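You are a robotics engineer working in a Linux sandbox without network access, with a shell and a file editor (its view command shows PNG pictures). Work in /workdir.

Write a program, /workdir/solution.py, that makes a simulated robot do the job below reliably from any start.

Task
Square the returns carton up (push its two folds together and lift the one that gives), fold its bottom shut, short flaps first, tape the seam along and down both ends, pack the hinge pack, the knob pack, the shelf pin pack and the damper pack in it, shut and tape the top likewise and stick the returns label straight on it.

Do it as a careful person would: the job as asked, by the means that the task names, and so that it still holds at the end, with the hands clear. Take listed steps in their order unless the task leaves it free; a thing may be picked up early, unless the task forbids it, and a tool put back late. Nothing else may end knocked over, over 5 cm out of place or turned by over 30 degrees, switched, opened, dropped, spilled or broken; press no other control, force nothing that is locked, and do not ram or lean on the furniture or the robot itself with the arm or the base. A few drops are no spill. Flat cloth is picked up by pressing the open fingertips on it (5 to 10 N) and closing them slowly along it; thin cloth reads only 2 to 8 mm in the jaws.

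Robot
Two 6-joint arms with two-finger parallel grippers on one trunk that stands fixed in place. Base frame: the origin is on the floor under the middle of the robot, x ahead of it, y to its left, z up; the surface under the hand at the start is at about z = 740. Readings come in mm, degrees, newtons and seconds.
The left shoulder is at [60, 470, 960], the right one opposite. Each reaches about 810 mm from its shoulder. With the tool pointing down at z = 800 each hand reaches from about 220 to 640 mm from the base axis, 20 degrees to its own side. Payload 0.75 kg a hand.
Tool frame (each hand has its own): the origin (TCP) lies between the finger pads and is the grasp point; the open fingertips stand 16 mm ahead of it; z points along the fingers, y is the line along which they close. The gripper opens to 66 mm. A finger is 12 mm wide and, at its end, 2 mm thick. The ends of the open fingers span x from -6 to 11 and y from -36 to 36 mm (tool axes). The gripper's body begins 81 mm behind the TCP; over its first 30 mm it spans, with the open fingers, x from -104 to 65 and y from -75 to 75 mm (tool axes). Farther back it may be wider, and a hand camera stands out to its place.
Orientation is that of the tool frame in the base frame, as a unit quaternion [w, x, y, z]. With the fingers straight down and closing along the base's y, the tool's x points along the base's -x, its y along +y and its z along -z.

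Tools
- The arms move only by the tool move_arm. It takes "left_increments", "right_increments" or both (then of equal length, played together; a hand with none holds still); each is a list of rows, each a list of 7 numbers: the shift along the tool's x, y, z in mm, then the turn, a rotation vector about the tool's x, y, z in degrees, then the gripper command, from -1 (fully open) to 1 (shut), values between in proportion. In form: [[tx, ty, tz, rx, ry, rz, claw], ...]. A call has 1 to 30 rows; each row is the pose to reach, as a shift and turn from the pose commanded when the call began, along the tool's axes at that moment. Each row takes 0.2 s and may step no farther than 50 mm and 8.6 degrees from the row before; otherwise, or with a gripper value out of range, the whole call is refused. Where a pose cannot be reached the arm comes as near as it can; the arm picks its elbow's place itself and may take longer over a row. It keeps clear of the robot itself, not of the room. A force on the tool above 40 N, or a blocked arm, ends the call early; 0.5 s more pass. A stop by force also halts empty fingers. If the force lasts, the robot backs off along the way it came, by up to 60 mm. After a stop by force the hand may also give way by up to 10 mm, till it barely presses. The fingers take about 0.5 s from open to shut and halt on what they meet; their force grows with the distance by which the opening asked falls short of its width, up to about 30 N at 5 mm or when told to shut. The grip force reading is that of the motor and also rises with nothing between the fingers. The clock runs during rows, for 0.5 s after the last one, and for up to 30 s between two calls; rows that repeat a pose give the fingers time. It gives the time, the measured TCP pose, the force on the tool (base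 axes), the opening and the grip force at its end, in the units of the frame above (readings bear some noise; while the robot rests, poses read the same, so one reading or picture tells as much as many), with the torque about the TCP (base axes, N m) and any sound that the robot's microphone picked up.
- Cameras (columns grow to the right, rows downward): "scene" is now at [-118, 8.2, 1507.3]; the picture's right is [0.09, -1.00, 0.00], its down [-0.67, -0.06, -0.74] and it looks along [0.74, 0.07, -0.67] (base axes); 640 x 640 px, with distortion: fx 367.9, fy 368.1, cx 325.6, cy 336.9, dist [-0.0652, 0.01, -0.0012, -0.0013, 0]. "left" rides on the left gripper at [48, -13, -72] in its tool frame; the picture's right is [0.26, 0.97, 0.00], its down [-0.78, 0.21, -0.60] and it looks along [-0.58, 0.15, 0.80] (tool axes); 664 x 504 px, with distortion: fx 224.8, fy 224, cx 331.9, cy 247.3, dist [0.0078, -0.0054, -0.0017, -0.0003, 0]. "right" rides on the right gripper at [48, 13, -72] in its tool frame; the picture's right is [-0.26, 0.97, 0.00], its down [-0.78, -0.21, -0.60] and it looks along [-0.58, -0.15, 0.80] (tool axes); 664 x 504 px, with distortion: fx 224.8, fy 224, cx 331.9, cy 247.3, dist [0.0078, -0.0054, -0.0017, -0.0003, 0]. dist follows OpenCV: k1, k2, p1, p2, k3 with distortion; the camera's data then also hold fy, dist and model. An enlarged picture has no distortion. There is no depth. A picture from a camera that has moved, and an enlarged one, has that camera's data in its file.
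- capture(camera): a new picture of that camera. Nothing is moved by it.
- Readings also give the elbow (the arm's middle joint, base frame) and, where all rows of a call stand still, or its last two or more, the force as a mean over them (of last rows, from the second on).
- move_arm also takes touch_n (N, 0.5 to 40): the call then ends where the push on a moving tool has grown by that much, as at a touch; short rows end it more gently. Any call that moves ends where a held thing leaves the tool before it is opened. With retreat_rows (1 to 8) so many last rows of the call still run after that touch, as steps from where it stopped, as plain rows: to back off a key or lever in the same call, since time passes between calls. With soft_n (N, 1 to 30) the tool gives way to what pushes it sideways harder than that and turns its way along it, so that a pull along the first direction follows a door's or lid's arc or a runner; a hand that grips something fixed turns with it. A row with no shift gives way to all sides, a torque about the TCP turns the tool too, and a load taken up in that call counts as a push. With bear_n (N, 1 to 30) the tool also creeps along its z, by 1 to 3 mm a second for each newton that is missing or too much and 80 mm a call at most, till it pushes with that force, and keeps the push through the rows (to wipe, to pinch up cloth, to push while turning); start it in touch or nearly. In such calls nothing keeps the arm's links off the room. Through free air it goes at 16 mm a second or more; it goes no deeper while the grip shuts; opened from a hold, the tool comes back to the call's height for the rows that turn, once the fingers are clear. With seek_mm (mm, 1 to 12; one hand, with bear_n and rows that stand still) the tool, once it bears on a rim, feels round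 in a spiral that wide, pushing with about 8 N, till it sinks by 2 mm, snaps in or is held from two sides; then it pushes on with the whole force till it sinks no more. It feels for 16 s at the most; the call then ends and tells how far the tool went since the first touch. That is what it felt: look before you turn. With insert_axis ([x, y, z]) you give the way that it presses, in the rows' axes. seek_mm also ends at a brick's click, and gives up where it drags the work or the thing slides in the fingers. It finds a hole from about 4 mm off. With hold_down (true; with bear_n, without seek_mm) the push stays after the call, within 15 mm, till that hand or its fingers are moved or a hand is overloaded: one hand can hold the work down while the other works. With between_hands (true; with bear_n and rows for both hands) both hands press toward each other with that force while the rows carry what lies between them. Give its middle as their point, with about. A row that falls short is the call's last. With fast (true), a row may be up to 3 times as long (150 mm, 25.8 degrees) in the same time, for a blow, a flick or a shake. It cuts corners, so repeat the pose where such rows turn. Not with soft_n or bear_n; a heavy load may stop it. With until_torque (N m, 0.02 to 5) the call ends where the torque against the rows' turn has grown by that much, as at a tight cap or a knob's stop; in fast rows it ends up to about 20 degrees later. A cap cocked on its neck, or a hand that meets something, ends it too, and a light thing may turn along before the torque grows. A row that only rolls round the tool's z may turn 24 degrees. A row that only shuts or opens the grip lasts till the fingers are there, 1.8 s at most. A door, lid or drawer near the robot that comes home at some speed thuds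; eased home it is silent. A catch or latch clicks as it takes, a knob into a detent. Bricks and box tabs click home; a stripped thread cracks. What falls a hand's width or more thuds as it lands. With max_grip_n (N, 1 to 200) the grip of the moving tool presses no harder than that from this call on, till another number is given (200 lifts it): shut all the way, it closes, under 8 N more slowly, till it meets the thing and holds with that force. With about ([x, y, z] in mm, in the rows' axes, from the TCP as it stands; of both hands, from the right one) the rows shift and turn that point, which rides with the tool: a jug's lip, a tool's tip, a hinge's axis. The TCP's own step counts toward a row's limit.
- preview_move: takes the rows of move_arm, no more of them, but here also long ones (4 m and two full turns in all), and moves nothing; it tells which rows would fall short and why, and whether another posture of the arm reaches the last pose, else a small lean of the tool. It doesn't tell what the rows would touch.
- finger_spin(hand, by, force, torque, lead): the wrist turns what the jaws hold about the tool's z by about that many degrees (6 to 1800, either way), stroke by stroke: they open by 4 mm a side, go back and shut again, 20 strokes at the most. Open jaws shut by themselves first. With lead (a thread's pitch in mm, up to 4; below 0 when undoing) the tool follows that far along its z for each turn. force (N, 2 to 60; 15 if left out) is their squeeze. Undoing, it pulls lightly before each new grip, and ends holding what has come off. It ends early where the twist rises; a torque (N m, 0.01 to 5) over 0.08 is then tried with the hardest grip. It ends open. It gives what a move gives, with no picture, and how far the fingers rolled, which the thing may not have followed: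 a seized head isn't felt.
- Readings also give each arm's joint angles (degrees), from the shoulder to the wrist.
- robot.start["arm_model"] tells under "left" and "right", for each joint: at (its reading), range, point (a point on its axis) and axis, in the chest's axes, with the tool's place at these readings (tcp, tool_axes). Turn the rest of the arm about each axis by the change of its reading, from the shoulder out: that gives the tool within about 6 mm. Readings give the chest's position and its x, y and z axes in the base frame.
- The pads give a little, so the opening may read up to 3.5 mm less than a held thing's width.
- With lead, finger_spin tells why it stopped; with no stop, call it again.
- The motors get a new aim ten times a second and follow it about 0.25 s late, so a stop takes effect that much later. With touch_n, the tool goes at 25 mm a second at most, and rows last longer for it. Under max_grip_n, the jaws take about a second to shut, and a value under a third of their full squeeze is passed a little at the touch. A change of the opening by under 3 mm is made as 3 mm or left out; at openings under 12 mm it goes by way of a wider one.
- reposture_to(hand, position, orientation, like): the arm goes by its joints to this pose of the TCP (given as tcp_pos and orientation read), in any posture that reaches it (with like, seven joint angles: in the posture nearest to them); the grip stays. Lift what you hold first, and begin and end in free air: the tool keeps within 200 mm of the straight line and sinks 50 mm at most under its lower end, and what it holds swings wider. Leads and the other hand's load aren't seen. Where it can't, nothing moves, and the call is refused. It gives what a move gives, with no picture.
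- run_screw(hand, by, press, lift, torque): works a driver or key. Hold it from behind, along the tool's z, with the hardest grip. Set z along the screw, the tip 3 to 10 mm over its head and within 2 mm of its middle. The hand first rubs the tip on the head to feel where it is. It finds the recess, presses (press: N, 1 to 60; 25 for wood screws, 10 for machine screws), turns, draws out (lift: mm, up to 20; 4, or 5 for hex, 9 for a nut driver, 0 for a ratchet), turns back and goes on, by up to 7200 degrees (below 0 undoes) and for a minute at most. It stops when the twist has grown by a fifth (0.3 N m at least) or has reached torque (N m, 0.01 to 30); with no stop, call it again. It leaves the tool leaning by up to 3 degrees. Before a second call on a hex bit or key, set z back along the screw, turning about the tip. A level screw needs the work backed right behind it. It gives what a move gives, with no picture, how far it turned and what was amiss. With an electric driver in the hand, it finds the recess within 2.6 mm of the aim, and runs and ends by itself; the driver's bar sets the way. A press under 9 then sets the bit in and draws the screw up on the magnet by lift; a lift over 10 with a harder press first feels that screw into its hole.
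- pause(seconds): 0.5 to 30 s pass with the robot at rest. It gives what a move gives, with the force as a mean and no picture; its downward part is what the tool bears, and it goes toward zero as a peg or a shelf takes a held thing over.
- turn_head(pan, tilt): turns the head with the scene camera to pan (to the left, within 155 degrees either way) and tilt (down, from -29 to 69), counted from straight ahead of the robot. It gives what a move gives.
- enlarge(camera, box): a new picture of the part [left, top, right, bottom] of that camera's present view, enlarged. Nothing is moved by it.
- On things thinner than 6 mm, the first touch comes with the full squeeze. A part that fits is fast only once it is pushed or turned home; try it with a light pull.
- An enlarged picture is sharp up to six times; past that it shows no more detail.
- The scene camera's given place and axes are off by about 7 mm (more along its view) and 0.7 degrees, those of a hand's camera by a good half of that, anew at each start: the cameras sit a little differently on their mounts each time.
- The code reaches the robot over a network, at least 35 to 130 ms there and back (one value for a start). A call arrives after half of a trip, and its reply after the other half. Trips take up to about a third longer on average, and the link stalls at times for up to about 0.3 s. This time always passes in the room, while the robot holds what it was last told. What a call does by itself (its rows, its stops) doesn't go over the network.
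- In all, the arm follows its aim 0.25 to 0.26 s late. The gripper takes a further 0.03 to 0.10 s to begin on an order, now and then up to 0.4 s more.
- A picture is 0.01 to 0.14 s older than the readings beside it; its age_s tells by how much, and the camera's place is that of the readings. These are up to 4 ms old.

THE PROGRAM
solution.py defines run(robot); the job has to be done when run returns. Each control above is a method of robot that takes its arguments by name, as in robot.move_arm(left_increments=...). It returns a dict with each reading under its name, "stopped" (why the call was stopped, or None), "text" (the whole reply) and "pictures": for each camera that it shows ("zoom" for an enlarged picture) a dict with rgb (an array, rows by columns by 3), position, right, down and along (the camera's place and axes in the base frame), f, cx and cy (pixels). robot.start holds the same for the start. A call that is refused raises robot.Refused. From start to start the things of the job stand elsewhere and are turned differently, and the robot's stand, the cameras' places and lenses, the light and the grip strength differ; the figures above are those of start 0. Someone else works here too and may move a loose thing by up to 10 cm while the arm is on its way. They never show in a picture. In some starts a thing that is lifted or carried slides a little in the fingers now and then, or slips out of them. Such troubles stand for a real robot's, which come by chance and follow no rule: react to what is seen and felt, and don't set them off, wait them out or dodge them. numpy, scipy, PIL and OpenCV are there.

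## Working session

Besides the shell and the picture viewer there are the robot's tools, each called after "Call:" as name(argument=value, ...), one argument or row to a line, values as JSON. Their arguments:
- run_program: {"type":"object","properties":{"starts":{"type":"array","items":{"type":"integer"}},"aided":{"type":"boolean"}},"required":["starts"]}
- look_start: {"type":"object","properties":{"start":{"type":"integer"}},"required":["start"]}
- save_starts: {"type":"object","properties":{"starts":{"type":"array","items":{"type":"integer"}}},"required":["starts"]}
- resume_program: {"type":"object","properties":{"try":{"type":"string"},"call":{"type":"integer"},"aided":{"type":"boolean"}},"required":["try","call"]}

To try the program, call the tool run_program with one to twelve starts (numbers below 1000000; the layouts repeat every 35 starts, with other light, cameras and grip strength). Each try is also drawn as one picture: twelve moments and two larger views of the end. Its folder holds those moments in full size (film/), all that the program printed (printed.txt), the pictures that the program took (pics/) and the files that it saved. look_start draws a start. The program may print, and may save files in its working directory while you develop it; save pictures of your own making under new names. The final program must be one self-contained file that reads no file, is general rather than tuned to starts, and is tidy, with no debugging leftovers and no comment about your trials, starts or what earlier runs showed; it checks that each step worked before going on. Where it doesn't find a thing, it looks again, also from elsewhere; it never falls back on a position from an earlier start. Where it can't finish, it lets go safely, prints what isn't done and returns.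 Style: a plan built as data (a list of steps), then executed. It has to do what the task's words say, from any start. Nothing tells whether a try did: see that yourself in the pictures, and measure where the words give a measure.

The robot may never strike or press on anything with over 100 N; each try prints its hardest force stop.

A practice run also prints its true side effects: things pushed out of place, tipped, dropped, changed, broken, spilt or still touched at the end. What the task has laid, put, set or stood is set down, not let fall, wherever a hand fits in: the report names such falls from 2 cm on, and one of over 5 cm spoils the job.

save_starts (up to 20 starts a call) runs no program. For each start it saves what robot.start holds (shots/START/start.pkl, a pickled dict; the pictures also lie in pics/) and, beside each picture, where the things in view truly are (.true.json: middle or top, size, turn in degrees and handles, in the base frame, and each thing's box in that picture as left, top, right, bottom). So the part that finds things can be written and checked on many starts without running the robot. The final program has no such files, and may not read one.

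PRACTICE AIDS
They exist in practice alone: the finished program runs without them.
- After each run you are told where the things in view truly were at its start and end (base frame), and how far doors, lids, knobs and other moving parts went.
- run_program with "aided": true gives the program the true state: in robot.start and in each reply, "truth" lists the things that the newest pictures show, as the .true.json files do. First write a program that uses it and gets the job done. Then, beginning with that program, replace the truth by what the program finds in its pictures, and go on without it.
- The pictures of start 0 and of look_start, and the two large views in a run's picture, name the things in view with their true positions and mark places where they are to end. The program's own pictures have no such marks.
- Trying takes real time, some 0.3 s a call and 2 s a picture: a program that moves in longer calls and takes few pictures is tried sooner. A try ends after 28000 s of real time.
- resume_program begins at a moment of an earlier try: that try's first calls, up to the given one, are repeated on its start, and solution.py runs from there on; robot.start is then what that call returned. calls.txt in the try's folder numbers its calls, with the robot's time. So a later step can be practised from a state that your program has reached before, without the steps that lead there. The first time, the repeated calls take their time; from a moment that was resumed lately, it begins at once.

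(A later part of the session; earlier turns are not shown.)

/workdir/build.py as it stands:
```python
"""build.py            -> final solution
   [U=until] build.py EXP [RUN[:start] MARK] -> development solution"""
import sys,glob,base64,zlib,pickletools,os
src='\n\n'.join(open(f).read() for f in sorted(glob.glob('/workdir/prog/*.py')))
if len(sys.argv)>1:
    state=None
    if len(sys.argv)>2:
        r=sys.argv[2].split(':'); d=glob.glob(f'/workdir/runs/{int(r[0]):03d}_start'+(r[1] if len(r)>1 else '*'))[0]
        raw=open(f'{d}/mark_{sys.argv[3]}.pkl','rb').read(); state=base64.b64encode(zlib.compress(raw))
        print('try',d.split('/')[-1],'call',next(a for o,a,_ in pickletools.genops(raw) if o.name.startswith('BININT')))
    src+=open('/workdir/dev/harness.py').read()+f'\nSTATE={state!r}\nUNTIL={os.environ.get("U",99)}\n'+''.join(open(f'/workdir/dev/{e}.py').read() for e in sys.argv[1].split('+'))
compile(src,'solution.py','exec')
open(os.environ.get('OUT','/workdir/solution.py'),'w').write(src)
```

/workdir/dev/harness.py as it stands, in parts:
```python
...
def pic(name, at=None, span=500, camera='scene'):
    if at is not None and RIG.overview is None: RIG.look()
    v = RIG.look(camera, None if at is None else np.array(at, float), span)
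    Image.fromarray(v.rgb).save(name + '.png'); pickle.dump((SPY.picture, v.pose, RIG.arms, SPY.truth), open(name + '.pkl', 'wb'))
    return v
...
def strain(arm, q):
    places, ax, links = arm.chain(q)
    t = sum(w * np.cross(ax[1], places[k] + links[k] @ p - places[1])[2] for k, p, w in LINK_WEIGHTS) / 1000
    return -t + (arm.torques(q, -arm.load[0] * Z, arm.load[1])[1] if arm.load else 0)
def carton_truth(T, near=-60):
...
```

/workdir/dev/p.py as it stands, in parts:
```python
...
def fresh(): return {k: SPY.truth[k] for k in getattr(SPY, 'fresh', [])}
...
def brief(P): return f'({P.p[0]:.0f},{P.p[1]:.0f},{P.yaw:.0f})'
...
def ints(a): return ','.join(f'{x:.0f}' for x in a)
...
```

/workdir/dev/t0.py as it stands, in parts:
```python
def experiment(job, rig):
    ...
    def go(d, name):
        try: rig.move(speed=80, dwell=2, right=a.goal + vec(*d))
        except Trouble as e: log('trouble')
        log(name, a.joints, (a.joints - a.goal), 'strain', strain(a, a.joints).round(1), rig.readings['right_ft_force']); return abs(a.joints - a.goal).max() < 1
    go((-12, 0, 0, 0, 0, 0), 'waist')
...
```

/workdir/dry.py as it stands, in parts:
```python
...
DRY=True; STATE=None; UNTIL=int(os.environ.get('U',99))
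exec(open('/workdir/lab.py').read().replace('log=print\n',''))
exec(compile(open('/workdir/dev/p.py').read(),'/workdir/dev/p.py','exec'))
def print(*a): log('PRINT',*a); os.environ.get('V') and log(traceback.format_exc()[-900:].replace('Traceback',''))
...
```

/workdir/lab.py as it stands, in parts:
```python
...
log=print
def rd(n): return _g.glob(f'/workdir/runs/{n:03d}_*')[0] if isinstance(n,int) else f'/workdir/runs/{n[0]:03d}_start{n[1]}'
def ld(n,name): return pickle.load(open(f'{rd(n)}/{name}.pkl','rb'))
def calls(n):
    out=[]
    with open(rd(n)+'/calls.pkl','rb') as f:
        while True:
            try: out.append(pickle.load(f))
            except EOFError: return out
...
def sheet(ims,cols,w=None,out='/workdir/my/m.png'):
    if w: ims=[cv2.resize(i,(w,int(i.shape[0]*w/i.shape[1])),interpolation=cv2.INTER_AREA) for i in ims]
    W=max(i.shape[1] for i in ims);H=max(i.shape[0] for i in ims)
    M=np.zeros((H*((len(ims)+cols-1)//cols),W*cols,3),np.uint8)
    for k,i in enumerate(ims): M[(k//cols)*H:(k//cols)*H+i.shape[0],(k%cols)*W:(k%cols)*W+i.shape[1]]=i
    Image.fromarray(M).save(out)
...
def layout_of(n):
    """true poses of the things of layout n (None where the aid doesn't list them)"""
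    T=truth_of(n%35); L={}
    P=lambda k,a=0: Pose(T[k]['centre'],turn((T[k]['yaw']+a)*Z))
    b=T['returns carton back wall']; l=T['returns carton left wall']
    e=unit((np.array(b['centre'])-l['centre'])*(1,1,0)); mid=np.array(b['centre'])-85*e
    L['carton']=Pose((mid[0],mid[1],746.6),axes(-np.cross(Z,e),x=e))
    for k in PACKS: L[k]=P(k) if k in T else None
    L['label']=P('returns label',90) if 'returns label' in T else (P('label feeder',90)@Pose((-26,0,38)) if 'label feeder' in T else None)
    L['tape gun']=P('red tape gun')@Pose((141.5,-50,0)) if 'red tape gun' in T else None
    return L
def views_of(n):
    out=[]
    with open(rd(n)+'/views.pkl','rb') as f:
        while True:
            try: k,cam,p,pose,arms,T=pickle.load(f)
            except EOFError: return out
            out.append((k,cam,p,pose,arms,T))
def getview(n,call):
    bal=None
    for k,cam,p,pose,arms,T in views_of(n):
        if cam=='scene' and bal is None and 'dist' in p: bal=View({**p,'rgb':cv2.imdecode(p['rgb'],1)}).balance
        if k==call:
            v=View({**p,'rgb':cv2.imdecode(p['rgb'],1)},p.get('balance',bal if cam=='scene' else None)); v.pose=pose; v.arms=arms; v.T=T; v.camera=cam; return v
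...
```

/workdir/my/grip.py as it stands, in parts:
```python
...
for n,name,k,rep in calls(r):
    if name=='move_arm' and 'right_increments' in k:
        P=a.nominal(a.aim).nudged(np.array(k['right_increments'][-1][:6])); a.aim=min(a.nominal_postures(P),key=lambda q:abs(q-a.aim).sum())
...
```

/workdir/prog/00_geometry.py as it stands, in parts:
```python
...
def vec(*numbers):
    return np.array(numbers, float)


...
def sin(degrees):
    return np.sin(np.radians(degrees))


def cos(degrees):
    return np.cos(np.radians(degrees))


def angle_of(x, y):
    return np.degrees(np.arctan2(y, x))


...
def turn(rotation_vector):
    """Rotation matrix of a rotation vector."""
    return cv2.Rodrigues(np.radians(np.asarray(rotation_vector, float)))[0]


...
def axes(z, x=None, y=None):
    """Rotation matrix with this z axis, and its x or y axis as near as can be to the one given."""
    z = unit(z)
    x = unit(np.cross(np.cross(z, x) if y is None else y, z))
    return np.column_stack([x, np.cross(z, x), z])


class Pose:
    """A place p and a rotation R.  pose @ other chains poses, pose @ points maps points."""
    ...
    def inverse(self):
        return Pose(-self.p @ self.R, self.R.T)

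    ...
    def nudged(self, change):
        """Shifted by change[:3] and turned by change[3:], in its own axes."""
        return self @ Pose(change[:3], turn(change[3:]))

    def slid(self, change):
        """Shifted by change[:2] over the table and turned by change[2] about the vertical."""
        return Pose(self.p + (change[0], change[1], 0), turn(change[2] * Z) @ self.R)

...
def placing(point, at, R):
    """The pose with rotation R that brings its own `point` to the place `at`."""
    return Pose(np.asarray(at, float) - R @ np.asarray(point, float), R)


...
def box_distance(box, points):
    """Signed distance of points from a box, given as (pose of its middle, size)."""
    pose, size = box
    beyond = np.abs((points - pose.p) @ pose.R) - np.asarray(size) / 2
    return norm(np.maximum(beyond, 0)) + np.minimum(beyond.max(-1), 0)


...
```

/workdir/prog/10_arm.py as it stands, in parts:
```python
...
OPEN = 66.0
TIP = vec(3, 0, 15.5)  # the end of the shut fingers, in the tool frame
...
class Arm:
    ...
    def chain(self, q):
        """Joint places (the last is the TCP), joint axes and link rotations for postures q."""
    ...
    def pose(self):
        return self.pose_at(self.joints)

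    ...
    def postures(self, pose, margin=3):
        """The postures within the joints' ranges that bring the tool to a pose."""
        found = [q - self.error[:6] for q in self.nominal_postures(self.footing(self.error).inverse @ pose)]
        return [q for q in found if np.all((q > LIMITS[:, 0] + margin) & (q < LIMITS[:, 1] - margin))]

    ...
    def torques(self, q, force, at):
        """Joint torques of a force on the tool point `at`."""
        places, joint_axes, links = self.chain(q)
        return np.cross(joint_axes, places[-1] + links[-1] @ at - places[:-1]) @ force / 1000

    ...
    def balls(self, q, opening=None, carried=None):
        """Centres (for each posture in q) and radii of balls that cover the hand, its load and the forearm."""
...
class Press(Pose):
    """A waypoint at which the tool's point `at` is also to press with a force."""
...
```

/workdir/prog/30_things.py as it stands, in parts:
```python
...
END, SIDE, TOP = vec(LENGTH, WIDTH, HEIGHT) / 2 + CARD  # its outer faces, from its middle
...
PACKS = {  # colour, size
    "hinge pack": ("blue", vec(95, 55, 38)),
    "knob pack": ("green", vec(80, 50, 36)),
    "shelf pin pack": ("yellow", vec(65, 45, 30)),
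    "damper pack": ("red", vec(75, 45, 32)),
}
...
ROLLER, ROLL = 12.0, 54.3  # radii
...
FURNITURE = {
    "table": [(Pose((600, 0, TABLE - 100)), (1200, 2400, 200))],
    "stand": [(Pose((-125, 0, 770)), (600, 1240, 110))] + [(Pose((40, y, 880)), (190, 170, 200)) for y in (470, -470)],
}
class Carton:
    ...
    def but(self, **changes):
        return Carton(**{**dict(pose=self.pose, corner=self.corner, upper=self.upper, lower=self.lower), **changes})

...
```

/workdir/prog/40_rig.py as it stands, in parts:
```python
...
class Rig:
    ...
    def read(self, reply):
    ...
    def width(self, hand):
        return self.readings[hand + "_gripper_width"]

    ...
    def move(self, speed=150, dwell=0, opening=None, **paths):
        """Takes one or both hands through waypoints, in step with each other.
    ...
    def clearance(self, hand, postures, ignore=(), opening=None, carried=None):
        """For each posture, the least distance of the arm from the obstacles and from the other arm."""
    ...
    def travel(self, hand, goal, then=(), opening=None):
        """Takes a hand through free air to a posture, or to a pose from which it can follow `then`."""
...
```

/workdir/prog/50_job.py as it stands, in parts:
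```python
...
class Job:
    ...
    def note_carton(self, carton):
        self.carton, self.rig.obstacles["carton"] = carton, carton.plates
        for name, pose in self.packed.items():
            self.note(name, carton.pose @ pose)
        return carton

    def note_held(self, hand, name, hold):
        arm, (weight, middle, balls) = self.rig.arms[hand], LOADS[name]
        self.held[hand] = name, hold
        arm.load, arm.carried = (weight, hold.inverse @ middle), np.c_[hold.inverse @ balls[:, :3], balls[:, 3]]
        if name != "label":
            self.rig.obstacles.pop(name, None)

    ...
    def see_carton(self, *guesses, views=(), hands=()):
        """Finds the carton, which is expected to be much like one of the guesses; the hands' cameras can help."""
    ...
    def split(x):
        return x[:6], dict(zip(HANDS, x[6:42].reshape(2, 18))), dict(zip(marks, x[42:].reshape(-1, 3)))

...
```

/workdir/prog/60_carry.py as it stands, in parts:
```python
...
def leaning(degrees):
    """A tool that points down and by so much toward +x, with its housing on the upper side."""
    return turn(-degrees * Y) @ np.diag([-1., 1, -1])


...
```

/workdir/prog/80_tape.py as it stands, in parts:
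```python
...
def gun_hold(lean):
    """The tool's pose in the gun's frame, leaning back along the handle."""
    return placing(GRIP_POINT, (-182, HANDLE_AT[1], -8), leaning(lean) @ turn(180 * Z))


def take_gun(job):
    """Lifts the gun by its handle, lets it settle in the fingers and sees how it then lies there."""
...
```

View /workdir/my/m.png

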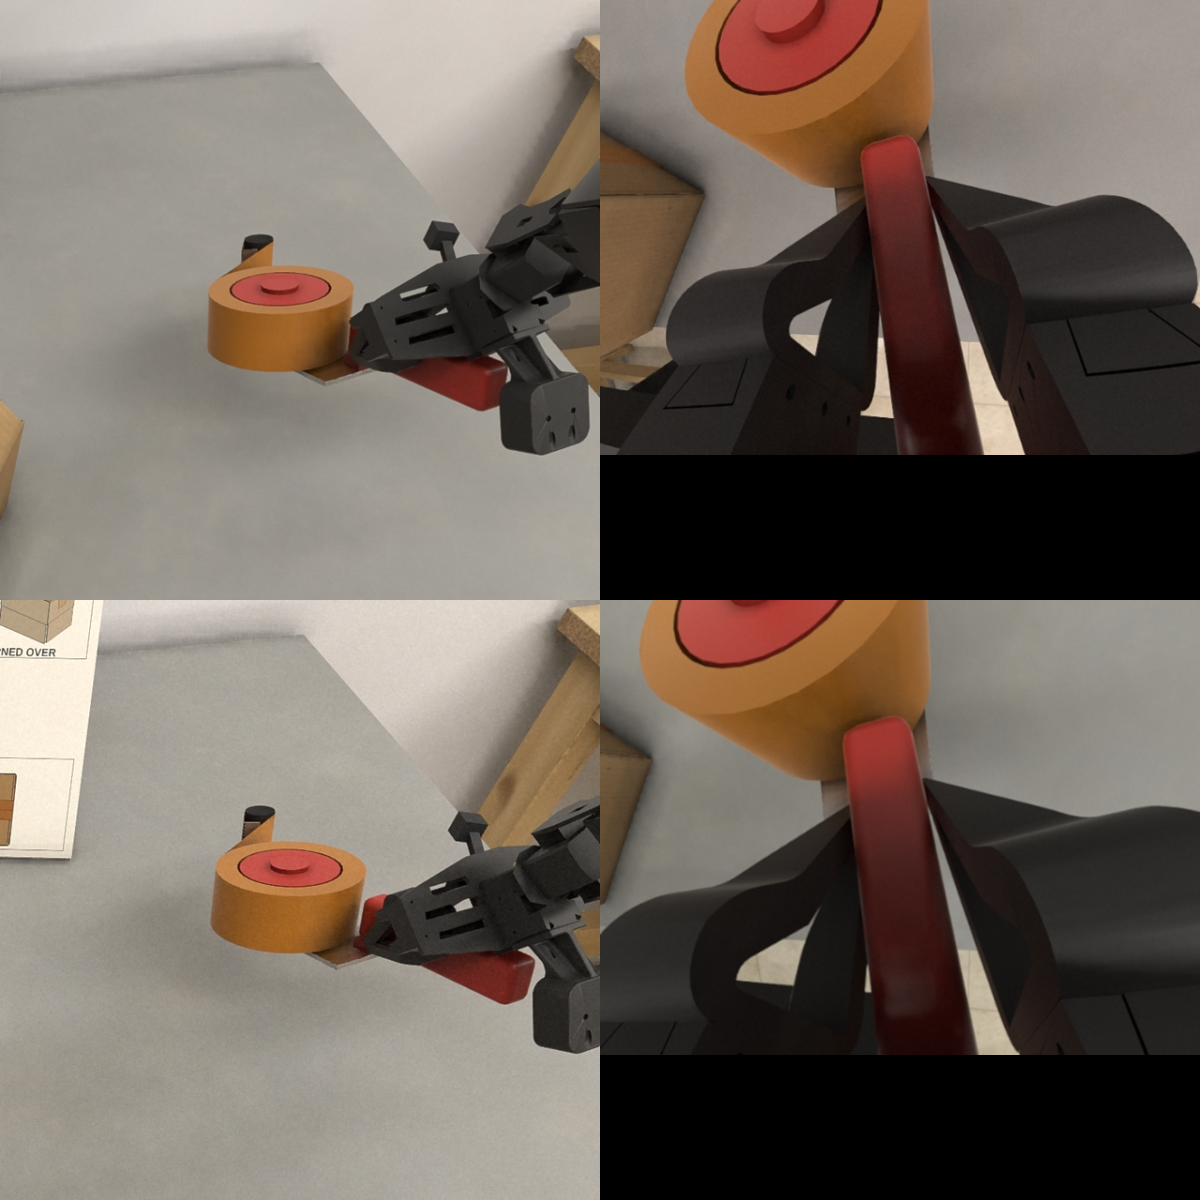

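```bash
cd /workdir && cat > /tmp/t8.py <<'E'
exec(open('/workdir/lab.py').read())
import re
def tape_trace(R,step):
    n,job=ld(R,f'mark_{step}'); L=open(rd(R)+'/log.txt').read().split(f'-{step} tape')[1]
    m=re.search(r'#(\d+) hold \[(.*?)\] \[(.*?)\]',L); hold=gun_hold(48).nudged(np.array((m[2]+' '+m[3]).split(),float))
    m=re.search(r'#(\d+) carton \((.*?)\).*?err\((.*?)\)',L); x,y,yaw=map(float,m[2].split(',')); C=job.carton.but(pose=Pose((x,y,0),turn(yaw*Z))).pose; n0=int(m[1]); rig=job.rig
    for n,name,k,r in calls(R):
        if n0<n<n0+25 and 'right_increments' in k:
            rig.read(r); P=rig.right.pose; G=C.inverse@P@hold.inverse; W=(P@hold.inverse).p
            F=np.array(r['right_ft_force']); M=np.array(r['right_ft_torque'])
            t1=(np.cross(P.p-rig.right.shoulder,F)/1000+M)[2]; lever=np.cross(W-rig.right.shoulder,C.R[:,0])[2]/1000
            t6=M@P.R[:,2]; l6=np.cross(W-P.p,C.R[:,0])@P.R[:,2]/1000
            if 100<abs(G.p[0])<135 and G.p[2]<60: print(n,G.p.round(),f"t{-angle_of(G.R[0,0],G.R[2,0]):.0f} w{r['right_gripper_width']} g{r['right_grip_force']} F1 {t1/lever:.1f} M6 {t6:.2f} F6 {t6/l6:.1f}",str(r.get('heard','')).replace('rip','r'))
for s in (9,4,0,23):
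    for st_ in (10,22): print(s,st_); tape_trace((58,s),st_)
E
python3 /tmp/t8.py
```

```text
9 10
171 [111.   1.  -0.] t101 w24.3 g21.7 F1 3.7 M6 -0.72 F6 5.6 
172 [109.   2.  47.] t101 w24.3 g22.0 F1 3.9 M6 -0.68 F6 5.3 r
182 [-120.    1.   49.] t30 w23.9 g21.7 F1 -8.4 M6 0.93 F6 -11.0 r
183 [-120.   -1.    6.] t31 w23.9 g21.9 F1 -7.4 M6 0.69 F6 -8.1 r
184 [-117.   -2.    2.] t39 w23.9 g21.9 F1 -6.5 M6 0.63 F6 -6.4 
185 [-116.   -1.    7.] t42 w24.3 g21.9 F1 -6.9 M6 0.44 F6 -4.2 
186 [-119.   -1.    7.] t46 w24.3 g21.4 F1 -8.7 M6 0.44 F6 -4.0 
187 [-121.    1.    7.] t50 w24.3 g21.8 F1 -8.1 M6 0.51 F6 -4.4 
188 [-123.    1.    7.] t54 w24.3 g21.7 F1 -8.2 M6 0.46 F6 -3.9 
9 22
377 [112.   1.  -1.] t101 w24.3 g21.8 F1 4.6 M6 -0.87 F6 6.7 r
378 [109.   0.  46.] t101 w24.7 g21.7 F1 6.1 M6 -0.83 F6 6.4 snap, r
388 [-114.    2.   51.] t30 w24.3 g22.1 F1 -3.7 M6 0.89 F6 -10.5 r
389 [-111.   -3.    7.] t30 w24.7 g21.8 F1 -5.3 M6 0.67 F6 -7.9 
390 [-108.   -3.    3.] t38 w24.7 g21.6 F1 -4.8 M6 0.44 F6 -4.5 
391 [-108.   -2.    8.] t42 w24.7 g21.9 F1 -5.7 M6 0.39 F6 -3.7 snap
4 10
183 [117.   0.  -2.] t101 w23.0 g32.9 F1 5.4 M6 -0.79 F6 6.6 
184 [118.  -1.  44.] t100 w23.0 g33.3 F1 4.7 M6 -0.87 F6 7.3 r
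194 [-125.    1.   51.] t30 w22.7 g33.2 F1 -8.3 M6 0.76 F6 -9.9 r
195 [-125.    0.    8.] t31 w22.7 g33.4 F1 -8.9 M6 0.61 F6 -7.8 r
196 [-124.   -1.    1.] t39 w23.0 g33.4 F1 -8.1 M6 0.73 F6 -8.0 
197 [-123.   -1.    1.] t44 w23.0 g32.6 F1 -8.2 M6 0.72 F6 -7.4 
198 [-123.   -1.    1.] t47 w23.0 g33.2 F1 -8.2 M6 0.61 F6 -6.0 snap
4 22
369 [120.  -2.  -2.] t100 w23.0 g33.3 F1 5.8 M6 -0.97 F6 8.0 r
370 [120.  -0.  46.] t100 w23.0 g32.1 F1 7.7 M6 -0.92 F6 7.6 r, snap, r
380 [-133.    4.   58.] t30 w22.4 g32.9 F1 -10.3 M6 0.67 F6 -8.5 
0 10
179 [119.  -2.  -2.] t100 w23.1 g29.6 F1 5.4 M6 -0.91 F6 7.4 r
180 [119.  -3.  44.] t100 w23.5 g29.6 F1 5.7 M6 -0.89 F6 7.2 r
191 [-120.   -0.   53.] t30 w22.8 g30.1 F1 -8.5 M6 0.72 F6 -9.0 r
192 [-120.   -1.    9.] t30 w22.8 g30.2 F1 -8.1 M6 0.52 F6 -6.5 r
193 [-117.   -2.    3.] t38 w23.1 g30.6 F1 -7.4 M6 0.59 F6 -6.3 
194 [-116.   -2.    3.] t43 w23.1 g30.0 F1 -7.1 M6 0.57 F6 -5.7 
195 [-117.   -2.    2.] t46 w23.1 g29.9 F1 -8.1 M6 0.55 F6 -5.2 snap
0 22
366 [122.  -3.  -1.] t100 w23.5 g30.0 F1 5.6 M6 -1.00 F6 8.3 r, snap, r
367 [121.  -2.  44.] t100 w23.5 g29.7 F1 8.5 M6 -0.92 F6 7.6 snap, r
378 [-119.    1.   53.] t30 w22.8 g29.5 F1 -7.0 M6 0.63 F6 -8.1 r
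379 [-119.   -2.    8.] t30 w22.8 g30.0 F1 -7.1 M6 0.49 F6 -6.3 r, snap, r
380 [-116.   -4.    2.] t38 w22.8 g30.1 F1 -7.4 M6 0.55 F6 -6.0 r
381 [-115.   -4.    2.] t43 w22.8 g29.8 F1 -6.2 M6 0.51 F6 -5.2 
382 [-116.   -4.    2.] t47 w22.8 g30.1 F1 -7.3 M6 0.55 F6 -5.3 snap
23 10
216 [112.   0.  -1.] t101 w23.8 g24.4 F1 4.3 M6 -0.78 F6 6.3 
217 [110.   0.  45.] t101 w24.0 g24.0 F1 3.6 M6 -0.72 F6 5.8 r
228 [-121.    1.   51.] t30 w24.2 g23.7 F1 -8.9 M6 0.80 F6 -9.9 r
229 [-121.   -1.    5.] t31 w24.2 g24.0 F1 -7.9 M6 0.62 F6 -7.5 r
230 [-119.   -1.    1.] t39 w24.2 g24.4 F1 -8.2 M6 0.61 F6 -6.4 
231 [-117.   -1.    5.] t43 w24.2 g23.6 F1 -8.3 M6 0.52 F6 -5.1 snap
23 22
400 [114.  -0.  -0.] t101 w24.0 g24.5 F1 3.8 M6 -0.86 F6 7.0 r
401 [112.  -1.  46.] t101 w24.3 g23.9 F1 7.3 M6 -0.76 F6 6.1 snap, r
412 [-121.    2.   51.] t30 w23.7 g23.7 F1 -5.7 M6 0.74 F6 -9.2 r
413 [-121.    0.    5.] t31 w23.8 g24.2 F1 -8.0 M6 0.70 F6 -8.6 r, snap, r
414 [-118.   -1.    3.] t39 w23.8 g24.0 F1 -7.1 M6 0.68 F6 -7.3 
415 [-117.   -1.    2.] t43 w23.8 g23.8 F1 -8.5 M6 0.67 F6 -6.7 snap
```

```bash
cd /workdir && cat > /tmp/t8.py <<'E'
exec(open('/workdir/lab.py').read())
import re
def tape_trace(R,step):
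    n,job=ld(R,f'mark_{step}'); L=open(rd(R)+'/log.txt').read().split(f'-{step} tape')[1]
    m=re.search(r'#(\d+) hold \[(.*?)\] \[(.*?)\]',L); hold=gun_hold(48).nudged(np.array((m[2]+' '+m[3]).split(),float))
    m=re.search(r'#(\d+) carton \((.*?)\).*?err\((.*?)\)',L); x,y,yaw=map(float,m[2].split(',')); C=job.carton.but(pose=Pose((x,y,0),turn(yaw*Z))).pose; n0=int(m[1]); rig=job.rig
    CT=C.slid(-np.array(m[3].split(','),float)); a=rig.right
    for n,name,k,r in calls(R):
        if n0<n<n0+25 and 'right_increments' in k:
            rig.read(r); P=a.pose; G=C.inverse@P@hold.inverse; W=(P@hold.inverse).p
            F=np.array(r['right_ft_force']); M=np.array(r['right_ft_torque'])
            t=a.torques(a.joints,F,0*X)+a.chain(a.joints)[1]@M-a.torques(a.joints,-4*Z,hold.inverse@vec(-120,50,0)); l=a.torques(a.joints,Z,hold.inverse.p)
            g={t['name']:t for t in r.get('truth',[])}.get('red tape gun'); c,h=CT.inverse@g['centre']-G@vec(-141.5,50,0),CT.inverse@g['handles'][0]-G@vec(-235,32,0)
            if abs(G.p[0])<120 and 58<G.p[2]<80: print(n,G.p.round(),'true',(G.p+c+1.5*(c-h)).round(),'foot',round(g['foot_top_z'][0]-C.p[2]),f"Fz{F[2]:.0f}",(t/l)[1:5].round(),l[1:5].round(2)*10,str(r.get('heard','')).replace('rip','r'))
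np.seterr(all='ignore')
for s in (9,4,0,23):
    for st_ in (10,22): print(s,st_); tape_trace((58,s),st_)
print({t['name']:t for t in calls((58,9))[381][3]['truth']}['red tape gun'])
E
python3 /tmp/t8.py
```

```text
9 10
174 [112.  -0.  71.] true [109.  -6.  68.] foot 55 Fz-1 [-0.  5.  1. 19.] [-5.  -3.9  0.9 -0.9] 
175 [112.  -2.  67.] true [110.  -7.  64.] foot 52 Fz3 [ 6.  9.  7. 19.] [-5.  -3.9  0.8 -0.9] r
176 [28. -2. 67.] true [25. -8. 64.] foot 51 Fz8 [10. 13.  3. 18.] [-4.7 -4.1  0.5 -1.1] r, r
180 [-108.    0.   66.] true [-105.   -6.   67.] foot 48 Fz2 [ 8.  4. 10. -7.] [-4.5 -3.9 -1.4 -0.7] r, r, r
9 22
380 [112.  -1.  71.] true [112.  -6.  70.] foot 55 Fz-4 [-2.  4.  2. 17.] [-5.  -3.9  0.8 -0.8] 
381 [113.  -0.  65.] true [110.  -7.  63.] foot 50 Fz8 [11. 14. 10. 21.] [-5.  -3.9  0.8 -0.8] r
382 [29. -2. 66.] true [ 26. -12.  63.] foot 50 Fz6 [ 9. 13.  5. 18.] [-4.7 -4.1  0.5 -1.1] 
386 [-110.   -0.   65.] true [-109.  -14.   64.] foot 46 Fz5 [ 9.  7. 10. -7.] [-4.5 -3.7 -1.3 -0.4] snap, r, r, r
4 10
186 [111.   3.  70.] true [115.   2.  72.] foot 55 Fz-0 [-0.  6.  2. 23.] [-5.  -3.8  0.9 -0.8] 
187 [112.  -0.  65.] true [115.  -2.  69.] foot 51 Fz2 [ 7.  7.  7. 11.] [-5.  -3.8  0.9 -0.8] r
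188 [30. -2. 65.] true [33. -1. 68.] foot 51 Fz6 [ 8. 13.  1. 22.] [-4.7 -4.   0.6 -1. ] r, r
192 [-111.    1.   65.] true [-108.   -2.   67.] foot 48 Fz2 [ 8.  4. 10. -6.] [-4.4 -3.7 -1.2 -0.6] r, r, r, r
4 22
372 [114.   1.  74.] true [115.   1.  68.] foot 50 Fz-1 [ 2.  7.  2. 21.] [-5.  -3.9  0.9 -0.8] 
373 [117.   2.  73.] true [117.   1.  65.] foot 50 Fz12 [14. 19.  8. 30.] [-5.  -3.9  0.9 -0.8] r
374 [31.  1. 74.] true [32.  1. 66.] foot 50 Fz9 [13. 16.  3. 22.] [-4.8 -4.1  0.6 -1. ] r, r
378 [-103.    1.   70.] true [-93.  -0.  68.] foot 47 Fz7 [ 12.   8.  16. -19.] [-4.4 -3.6 -1.3 -0.3] r, r, r, r
0 10
182 [112.   1.  70.] true [110.   2.  73.] foot 58 Fz-0 [-0.  6.  1. 22.] [-5.1 -3.9  0.9 -0.9] 
183 [111.  -3.  63.] true [109.  -5.  64.] foot 52 Fz5 [ 6. 11.  4. 23.] [-5.1 -3.9  0.9 -0.9] r
184 [27. -4. 63.] true [25. -5. 65.] foot 51 Fz6 [ 8. 12.  3. 18.] [-4.8 -4.1  0.6 -1.1] r, r
188 [-42.  -2.  64.] true [-45.  -2.  65.] foot 50 Fz6 [ 9. 12. 23. 18.] [-4.7 -4.3 -0.3 -1.3] r, r
189 [-110.   -0.   65.] true [-113.   -5.   67.] foot 48 Fz1 [ 7.  4. 10. -4.] [-4.5 -3.8 -1.2 -0.8] r, r
0 22
369 [112.   1.  71.] true [111.  -2.  74.] foot 59 Fz-4 [-2.  5.  2. 20.] [-5.1 -3.9  0.9 -0.8] 
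370 [112.  -1.  62.] true [109.  -7.  63.] foot 50 Fz5 [ 9. 12.  5. 21.] [-5.  -3.9  0.9 -0.8] r
371 [25. -4. 62.] true [19. -9. 64.] foot 50 Fz4 [ 7. 12.  4. 20.] [-4.8 -4.1  0.6 -1. ] r, r
375 [-43.  -5.  63.] true [-49. -10.  64.] foot 48 Fz3 [ 7.  8. 14. 12.] [-4.7 -4.2 -0.3 -1.2] r, r
376 [-113.   -5.   63.] true [-118.  -11.   64.] foot 47 Fz2 [  7.   3.   9. -17.] [-4.5 -3.7 -1.2 -0.5] r, r
23 10
219 [112.   0.  70.] true [114.  -1.  70.] foot 55 Fz-0 [ 0.  6.  3. 18.] [-4.8 -3.9  0.7 -0.9] 
220 [113.  -1.  67.] true [113.  -3.  67.] foot 51 Fz5 [ 8. 12.  6. 21.] [-4.8 -3.9  0.7 -0.9] r
221 [29. -2. 67.] true [29. -5. 65.] foot 51 Fz8 [10. 13.  4. 19.] [-4.6 -4.1  0.4 -1.1] r, r
225 [-39.  -1.  67.] true [-41.  -5.  64.] foot 49 Fz7 [10. 12. 16. 15.] [-4.5 -4.2 -0.6 -1.1] r, r
226 [-107.   -1.   66.] true [-103.   -7.   66.] foot 48 Fz3 [  8.   5.  11. -10.] [-4.3 -3.7 -1.5 -0.6] r, r
23 22
403 [112.  -0.  71.] true [113.  -4.  69.] foot 55 Fz-3 [-1.  6.  3. 18.] [-4.8 -3.9  0.7 -0.9] 
404 [112.  -2.  66.] true [110. -10.  63.] foot 50 Fz6 [10. 12.  8. 19.] [-4.8 -3.9  0.7 -0.8] r
405 [28. -3. 66.] true [26. -8. 65.] foot 50 Fz5 [ 8. 12.  4. 18.] [-4.6 -4.1  0.3 -1.1] r, r
409 [-36.  -1.  66.] true [-37.  -9.  66.] foot 48 Fz10 [15. 12. 19.  9.] [-4.5 -4.1 -0.6 -1. ] r, r
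410 [-110.    0.   65.] true [-110.   -9.   64.] foot 46 Fz4 [  9.   5.  10. -34.] [-4.3 -3.6 -1.4 -0.2] r, r
{'name': 'red tape gun', 'centre': [448.0, -182.0, 1001.0], 'size': [307.0, 125.0, 58.0], 'yaw': -70.0, 'tilt': 87, 'foot_top_z': [843.0, 1159.0], 'handles': [[431.0, -166.0, 1093.0]]}
```

```bash
cd /workdir && cat > /tmp/t9.py <<'E'
exec(open('/workdir/lab.py').read())
for s,a,b in ((9,376,392),(0,369,376),(23,403,410)):
  print(s)
  for n,name,k,r in calls((58,s)):
    if a<=n<=b:
        T={t['name']:t for t in r['truth']}; g=T['red tape gun']
        print(n,[round(T.get(f'returns carton {w} top flap',{}).get('now',-1),1) for w in ('front','back','left','right')],g['yaw'],g['tilt'],T.get('returns carton',{}).get('yaw'),T.get('returns carton',{}).get('centre'),r.get('heard',''))
print(sorted(T))
E
python3 /tmp/t9.py; cat > /tmp/l2.py <<'E'
exec(open('/workdir/lab.py').read())
R=(58,9); ks=[k for k,*_ in views_of(R) if k>392][:2]
print(ks); sheet([getview(R,k).rgb for k in ks],2,640)
E
python3 /tmp/l2.py
```

```text
9
376 [90.3, 90.3, 90.0, -1] 137.0 91 -35.0 [445.0, -66.0, 792.0] 
377 [90.2, 90.3, 90.0, -1] -176.0 89 -35.0 [445.0, -66.0, 792.0] rip
378 [90.2, 90.3, 90.0, -1] -152.0 88 -35.0 [445.0, -66.0, 792.0] snap, rip
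379 [90.0, 90.3, 90.0, -1] 169.0 89 -35.0 [445.0, -66.0, 792.0] 
380 [90.0, 90.3, 90.0, -1] -53.0 89 -35.0 [445.0, -66.0, 792.0] 
381 [90.3, 90.3, 90.0, -1] -76.0 88 -35.0 [445.0, -66.0, 792.0] rip
382 [90.3, 90.3, 90.0, -1] -70.0 87 -35.0 [445.0, -66.0, 792.0] 
383 [90.3, 90.3, 90.0, 90.0] -71.0 87 -35.0 [445.0, -66.0, 792.0] 
384 [90.3, 90.3, 90.0, 90.0] -71.0 87 -35.0 [445.0, -66.0, 792.0] 
385 [90.3, 90.3, 90.0, 90.0] -71.0 87 -35.0 [445.0, -66.0, 792.0] 
386 [90.3, 90.3, 90.0, 90.0] -42.0 86 -35.0 [445.0, -66.0, 792.0] snap, rip, rip, rip
387 [90.3, 90.3, 90.0, 90.0] -38.0 88 -35.0 [445.0, -66.0, 792.0] 
388 [90.3, 90.3, 90.0, 90.0] -44.0 94 -35.0 [445.0, -66.0, 792.0] rip
389 [90.3, 90.3, 90.0, 90.0] -48.0 94 -35.0 [445.0, -66.0, 792.0] 
390 [90.3, 90.3, 90.0, 90.0] -51.0 92 -35.0 [445.0, -66.0, 792.0] 
391 [90.3, 90.3, 90.0, 90.0] -51.0 90 -35.0 [445.0, -66.0, 792.0] snap
392 [90.3, 90.2, 90.0, 90.0] -47.0 89 -35.0 [445.0, -66.0, 792.0] 
0
369 [90.3, 90.3, 90.0, -1] -52.0 89 -34.0 [450.0, -68.0, 792.0] 
370 [90.3, 90.3, 90.0, -1] -70.0 88 -34.0 [450.0, -68.0, 792.0] rip
371 [90.3, 90.3, 90.0, -1] -65.0 88 -34.0 [450.0, -68.0, 792.0] rip, rip
372 [90.3, 90.3, 90.0, 90.0] -66.0 88 -34.0 [450.0, -68.0, 792.0] 
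373 [90.3, 90.3, 90.0, 90.0] -66.0 88 -34.0 [450.0, -68.0, 792.0] 
374 [90.3, 90.3, 90.0, 90.0] -66.0 88 -34.0 [450.0, -68.0, 792.0] 
375 [90.3, 90.2, 90.0, 90.0] -43.0 88 -34.0 [450.0, -68.0, 792.0] rip, rip
376 [90.3, 90.2, 90.0, 90.0] -41.0 87 -34.0 [450.0, -68.0, 792.0] rip, rip
23
403 [90.0, 90.3, 90.0, -1] -64.0 88 -35.0 [423.0, -68.0, 792.0] 
404 [90.3, 90.3, 90.0, -1] -74.0 88 -35.0 [423.0, -68.0, 792.0] rip
405 [90.3, 90.3, 90.0, -1] -63.0 88 -35.0 [423.0, -68.0, 792.0] rip, rip
406 [90.3, 90.3, 90.0, 90.0] -63.0 88 -35.0 [423.0, -68.0, 792.0] 
407 [90.3, 90.3, 90.0, 90.0] -63.0 88 -35.0 [423.0, -68.0, 792.0] 
408 [90.3, 90.3, 90.0, 90.0] -63.0 88 -35.0 [423.0, -68.0, 792.0] 
409 [90.3, 90.2, 90.0, 90.0] -44.0 87 -35.0 [423.0, -68.0, 792.0] rip, rip
410 [90.3, 90.2, 90.0, 90.0] -42.0 87 -35.0 [423.0, -68.0, 792.0] rip, rip
['damper pack', 'hinge pack', 'knob pack', 'red tape gun', 'returns carton', 'returns carton back bottom flap', 'returns carton back top flap', 'returns carton front bottom flap', 'returns carton front top flap', 'returns carton inside', 'returns carton left bottom flap', 'returns carton left top flap', 'returns carton left wall', 'returns carton right top flap', 'returns label', 'shelf pin pack']
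[401, 404]
```

View /workdir/my/m.png

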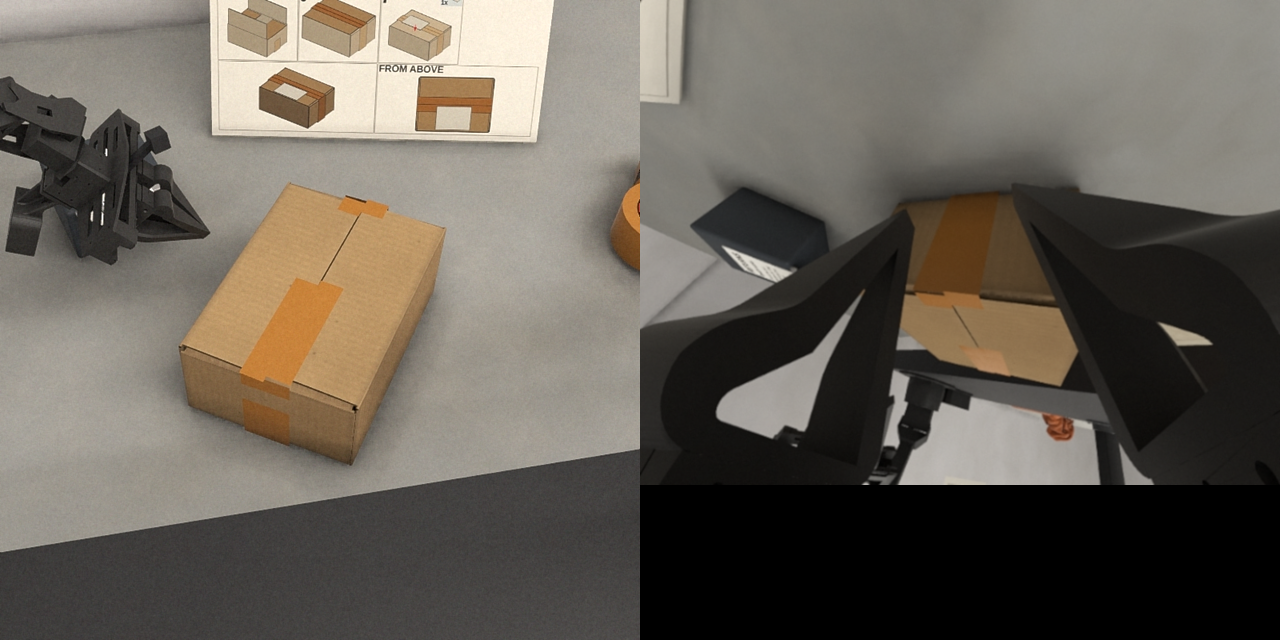

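```bash
cd /workdir && cat > /tmp/t10.py <<'E'
exec(open('/workdir/lab.py').read())
for s,step in ((0,10),(0,22),(23,10),(23,22)):
    n,job=ld((58,s),f'mark_{step}'); rig=job.rig; job.note_carton(job.carton.but(upper=90)); pose=job.carton.pose; hold=gun_hold(48); job.note_held('right','tape gun',hold); a=rig.right
    print(s,step,brief(pose))
    for x,z,tilts in ((136,-4,(96,112,125)),(136,66,(96,112,125)),(112,66,(88,70,55)),(-114,66,(68,50,35)),(-136,66,(35,20,5)),(-136,-4,(35,28,20,10))):
        out=[]
        for t in tilts:
            P=pose@Pose((x,0,z),axes(-Y,x=cos(t)*X-sin(t)*Z))@hold; Q=sorted(a.postures(P),key=lambda q:-q[4])
            out.append(f"t{t}: "+(f"[{ints(Q[0])}] s{strain(a,Q[0]):.1f} c{rig.clearance('right',Q[0],('left','carton',*PACKS))[0]:.0f}" if Q else 'no'))
        print('  ',x,z,*out)
E
python3 /tmp/t10.py
```

```text
Traceback (most recent call last):
  File "/tmp/t10.py", line 4, in <module>
    print(s,step,brief(pose))
                 ^^^^^
NameError: name 'brief' is not defined
```

```bash
cd /workdir && cat >> lab.py <<'E'
def brief(P): return f'({P.p[0]:.0f},{P.p[1]:.0f},{P.yaw:.0f})'
def ints(a): return ','.join(f'{x:.0f}' for x in a)
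E
python3 /tmp/t10.py
```

```text
0 10 (396,-139,-35)
   136 -4 t96: [14,18,77,37,58,-49] s8.7 c117 t112: [6,32,60,47,74,-46] s9.8 c117 t125: [2,46,43,54,86,-39] s10.7 c91
   136 66 t96: [14,18,63,34,69,-40] s8.7 c160 t112: [6,34,43,45,84,-35] s9.9 c138 t125: no
   112 66 t88: [21,9,75,25,59,-38] s7.8 c187 t70: [36,-1,89,0,45,-25] s6.9 c187 t55: [49,-4,99,-31,39,-2] s6.4 c187
   -114 66 t68: [75,-0,89,-33,57,23] s6.6 c152 t50: [88,8,87,-53,68,32] s7.2 c152 t35: [95,17,86,-65,76,35] s7.9 c152
   -136 66 t35: [97,20,82,-64,79,35] s8.2 c139 t20: [101,31,79,-74,86,35] s8.9 c139 t5: [103,41,78,-82,92,34] s9.4 c100
   -136 -4 t35: [97,24,89,-67,74,46] s8.3 c96 t28: [99,30,87,-70,79,46] s8.7 c93 t20: [101,36,84,-74,83,45] s9.1 c89 t10: [103,45,80,-79,89,43] s9.4 c52
0 22 (395,-141,-35)
   136 -4 t96: [14,21,88,44,47,-60] s8.8 c34 t112: [6,35,71,51,64,-57] s9.9 c34 t125: [2,49,54,56,77,-50] s10.8 c34
   136 66 t96: [14,18,79,38,56,-51] s8.7 c104 t112: [6,32,62,48,72,-48] s9.8 c104 t125: [2,46,45,54,84,-41] s10.7 c88
   112 66 t88: [21,9,90,31,45,-47] s7.8 c104 t70: [35,1,103,-0,29,-24] s6.9 c104 t55: [49,-1,111,-46,27,16] s6.5 c104
   -114 66 t68: [75,1,103,-41,45,35] s6.6 c104 t50: [88,11,99,-59,60,46] s7.3 c104 t35: [95,23,95,-68,71,49] s8.1 c103
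   -136 66 t35: [97,25,91,-67,73,48] s8.3 c88 t20: [101,38,85,-74,83,47] s9.1 c78 t5: [103,50,78,-81,91,44] s9.6 c18
   -136 -4 t35: [97,32,94,-70,70,58] s8.6 c34 t28: [99,38,90,-73,75,57] s8.9 c31 t20: [101,46,85,-75,81,55] s9.3 c8 t10: [103,55,78,-79,88,52] s9.6 c-31
23 10 (367,-139,-35)
   136 -4 t96: [16,13,84,35,56,-49] s8.1 c79 t112: [8,26,70,45,71,-49] s9.2 c55 t125: [3,38,57,52,82,-44] s10.1 c12
   136 66 t96: [16,13,71,31,67,-41] s8.1 c79 t112: [8,26,56,43,81,-39] s9.2 c57 t125: [3,39,43,51,90,-33] s10.1 c39
   112 66 t88: [24,4,81,22,58,-37] s7.3 c111 t70: [39,-4,93,-5,45,-21] s6.4 c139 t55: [53,-6,102,-37,42,3] s6.1 c165
   -114 66 t68: [79,-1,90,-38,60,26] s6.5 c133 t50: [92,9,86,-56,72,33] s7.2 c133 t35: [99,19,84,-66,80,35] s8.0 c133
   -136 66 t35: [101,22,79,-66,83,35] s8.3 c123 t20: [105,32,76,-75,90,34] s9.0 c123 t5: [107,43,74,-83,96,32] s9.6 c100
   -136 -4 t35: [101,26,87,-68,78,46] s8.4 c71 t28: [103,31,84,-71,82,45] s8.8 c71 t20: [105,38,80,-75,87,44] s9.2 c69 t10: [106,47,76,-80,92,41] s9.6 c52
23 22 (367,-139,-35)
   136 -4 t96: [16,16,95,42,44,-61] s8.2 c34 t112: [7,29,81,50,61,-60] s9.3 c34 t125: [3,42,67,54,74,-55] s10.2 c-9
   136 66 t96: [16,13,87,36,54,-51] s8.1 c80 t112: [7,26,73,46,69,-50] s9.2 c56 t125: [3,38,60,52,80,-46] s10.1 c13
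   112 66 t88: [24,5,96,27,44,-45] s7.3 c104 t70: [39,-2,107,-8,29,-17] s6.5 c104 t55: [53,-3,114,-52,31,22] s6.2 c104
   -114 66 t68: [80,1,103,-45,49,39] s6.6 c82 t50: [92,13,97,-61,64,47] s7.4 c82 t35: [99,24,92,-69,75,48] s8.2 c81
   -136 66 t35: [101,27,87,-68,78,47] s8.5 c65 t20: [104,40,80,-75,87,45] s9.3 c60 t5: [106,53,73,-82,95,41] s9.9 c18
   -136 -4 t35: [101,34,91,-70,74,57] s8.7 c27 t28: [103,40,86,-73,79,55] s9.1 c17 t20: [104,48,81,-75,85,53] s9.5 c5 t10: [106,57,73,-79,91,49] s9.9 c-31
```

```bash
cd /workdir && cat > /tmp/t9.py <<'E'
exec(open('/workdir/lab.py').read())
n0,job=ld((58,4),'mark_22'); rig=job.rig
for n,name,k,r in calls((58,4)):
    if 373<=n<=388:
        T={t['name']:t for t in r['truth']}; g=T['red tape gun']; rig.read(r); a=rig.right; c,rr=a.balls(a.joints,22)
        d=box_distance(FURNITURE['stand'][0],c[0])-rr
        print(n,ints(a.joints),'F',ints(r['right_ft_force']),g['yaw'],g['tilt'],ints(g['centre']),ints(g['handles'][0]),g['foot_top_z'],T['returns carton']['yaw'],ints(T['returns carton']['centre']),'stand',d.min().round(),d.argmin(),ints(c[0][d.argmin()]))
E
python3 /tmp/t9.py; grep -A12 -e '^-22' runs/058_start4/log.txt | cut -c1-170
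```

```text
373 22,10,86,25,51,-42 F 6,1,12 -40.0 90 529,-227,1001 509,-212,1093 [843.0, 1160.0] -34.0 447,-68,792 stand 365.0 20 452,-274,1084
374 35,2,96,14,44,-27 F 5,1,9 -37.0 90 456,-176,1003 434,-160,1094 [843.0, 1162.0] -34.0 447,-68,792 stand 315.0 20 377,-222,1084
375 35,2,96,14,44,-26 F 4,1,10 -37.0 90 456,-177,1003 434,-161,1094 [843.0, 1162.0] -34.0 447,-68,792 stand 315.0 20 376,-222,1084
376 35,2,96,14,44,-26 F 3,1,9 -37.0 90 456,-177,1003 434,-161,1094 [843.0, 1162.0] -34.0 447,-68,792 stand 315.0 20 377,-222,1084
377 35,2,96,14,44,-26 F 4,0,9 -37.0 90 455,-176,1002 433,-160,1094 [843.0, 1162.0] -34.0 447,-68,792 stand 314.0 20 376,-222,1084
378 74,4,98,-38,52,27 F 1,-5,7 -37.0 88 309,-70,1005 260,-35,1079 [840.0, 1171.0] -34.0 447,-68,792 stand 226.0 5 272,-35,1034
379 97,30,86,-64,78,45 F -1,-5,3 -36.0 89 215,-9,955 144,42,991 [819.0, 1091.0] -34.0 447,-68,792 stand 125.0 19 58,14,968
380 98,32,85,-69,81,47 F -9,3,2 -36.0 90 215,-10,955 144,43,991 [819.0, 1090.0] -34.0 447,-68,792 stand 114.0 19 59,15,957
381 100,36,87,-72,79,48 F -16,11,14 -35.0 88 200,1,936 124,54,956 [818.0, 1054.0] -34.0 447,-68,792 stand 82.0 19 45,14,925
382 97,28,91,-68,74,48 F -12,11,10 -35.0 89 211,-8,951 137,42,984 [818.0, 1083.0] -34.0 447,-68,792 stand 116.0 19 55,5,959
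383 95,24,94,-66,69,49 F -14,11,14 -35.0 89 220,-14,960 149,35,1000 [819.0, 1101.0] -34.0 447,-68,792 stand 136.0 5 178,25,965
384 94,21,95,-64,66,49 F -13,12,15 -36.0 88 228,-18,967 160,30,1013 [820.0, 1114.0] -34.0 447,-68,792 stand 147.0 5 187,21,976
385 92,17,97,-62,63,48 F -13,11,17 -36.0 88 237,-22,973 172,24,1025 [821.0, 1125.0] -34.0 447,-68,792 stand 157.0 5 197,16,985
386 89,14,99,-60,59,47 F -13,10,21 -37.0 88 245,-27,978 185,17,1037 [821.0, 1136.0] -34.0 447,-68,792 stand 168.0 5 207,11,995
387 93,21,94,-62,64,46 F -5,2,18 -38.0 86 227,-10,964 159,40,1007 [819.0, 1109.0] -34.0 447,-68,792 stand 140.0 5 187,29,969
388 107,-8,117,-47,75,58 F -2,6,-3 -37.0 89 134,-159,993 83,-122,1064 [828.0, 1157.0] -34.0 447,-68,792 stand 188.0 5 99,-123,1018
-22 tape the top #349 t830
  #350 tape gun (623,-595,11) err(-3.5,4.5,0.9)?
  #353 tape gun (627,-598,10) err(1.4,1.6,0.3)
  #361 hold [-3.4  1.6 -1.1] [ 0.5  3.7 -0.4] w 21.8 err [ 0.2  0.8 -2.8] [-0.1  0.8 -0.8]
  #362 carton (397,-139,-35) c92 [51,89,51,89] err(-2.8,-0.5,0.1) c92 [52,0,52,89]
#369 move_arm: heard: rip
#370 move_arm: heard: rip, snap, rip
#371 move_arm: heard: rip
#373 move_arm: heard: rip
#374 move_arm: heard: rip, rip
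#378 move_arm: heard: rip, rip, rip, rip
#379 move_arm: heard: rip
#388 move_arm: heard: snap
```

```bash
cd /workdir && cat > dev/u1.py <<'E'
def experiment(job, rig):
    take_gun(job); job.see_carton()
    pose, hold = job.carton.pose, job.held["right"][1]; CT = carton_truth(fresh(), pose.yaw).pose
    def roller(x, y, z, tilt, skew, force=(0, 0, 0)):
        gun = Pose((x, y, z), axes(-Y, x=cos(tilt) * X - sin(tilt) * Z) @ turn(skew * Y))
        return Press(pose @ gun @ hold, pose.R @ vec(*force), hold.inverse.p)
    def state():
        g = SPY.truth['red tape gun']; G = pose.inverse @ rig.right.pose @ hold.inverse
        c, h = CT.inverse @ g['centre'] - G @ vec(-141.5, 50, 0), CT.inverse @ g['handles'][0] - G @ vec(-235, 32, 0)
        F, M = np.array(rig.readings['right_ft_force']), np.array(rig.readings['right_ft_torque']); P = rig.right.pose
        f1 = (np.cross(P.p - rig.right.shoulder, F) / 1000 + M)[2] / (np.cross((P @ hold.inverse).p - rig.right.shoulder, pose.R[:, 0])[2] / 1000)
        return f"read {ints(G.p)} true {ints(G.p + c + 1.5 * (c - h))} tilt {g['tilt']} yaw {g['yaw']:.0f} Fz {F[2]:.0f} F1 {f1:.1f} w{rig.width('right')}"
    beside = pose @ placing(TIP, (-90, 0, TOP), leaning(42))
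    rig.travel("left", beside + 75 * Z, [beside], opening=OPEN); rig.move(speed=60, dwell=1, left=Press(beside, -16 * Z)); job.note_carton(job.carton.but(upper=90))
    end, top = END + ROLLER, TOP + ROLLER
    rig.travel("right", roller(end + 45, 0, 30, 100, 0), [roller(0, 0, top, 75, 0)])
    rig.move(speed=80, right=roller(end + 14, 0, -4, 110, 0))
    for f in (0, 1.5, 3, 4.5, 6, 7.5, 9, 11):
        rig.heard = ''; rig.move(speed=40, right=roller(end, 0, -4, 110, 0, (-f, 0, 0))); rig.move(speed=40, right=roller(end, 0, 18, 110, 0, (-f, 0, 0))); log('far', f, state(), rig.heard)
        if 'rip' in rig.heard: break
        rig.move(speed=60, right=[roller(end + 8, 0, 18, 110, 0), roller(end + 8, 0, -4, 110, 0)])
    rig.move(speed=60, right=[roller(end + 8, 0, 18, 110, 0), roller(end + 8, 0, top + 12, 100, 0)])
    x = 112
    for series in ([(y, 88, 0) for y in (-32, -26, -20, -15, -10)], [(0, 88, s) for s in (-9, -6, -4, -2)], [(0, 65, s) for s in (-9, -6, -4, -2)], [(0, 75, s) for s in (9, 6, 3)], [(y, 88, 0) for y in (32, 26, 20, 15)]):
        for y, t, s in series:
            rig.move(speed=70, right=roller(x, y, top + 12, t, s)); rig.heard = ''
            rig.move(speed=40, right=roller(x, y, top + abs(s) * .4, t, s, (0, 0, -9))); h = rig.heard; rig.heard = ''
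            rig.move(speed=40, right=roller(x - 22, y, top + abs(s) * .4, t, s, (0, 0, -9))); log(y, t, s, state(), h, '|', rig.heard); ok = 'rip' in h + rig.heard
            rig.move(speed=60, right=roller(x - 22, y, top + 12, t, s))
            if ok: x -= 24; break
    pic('a', pose.p, 400)
E
python3 build.py p+u1 58:9 10
```

```text
try 058_start9 call 151
```

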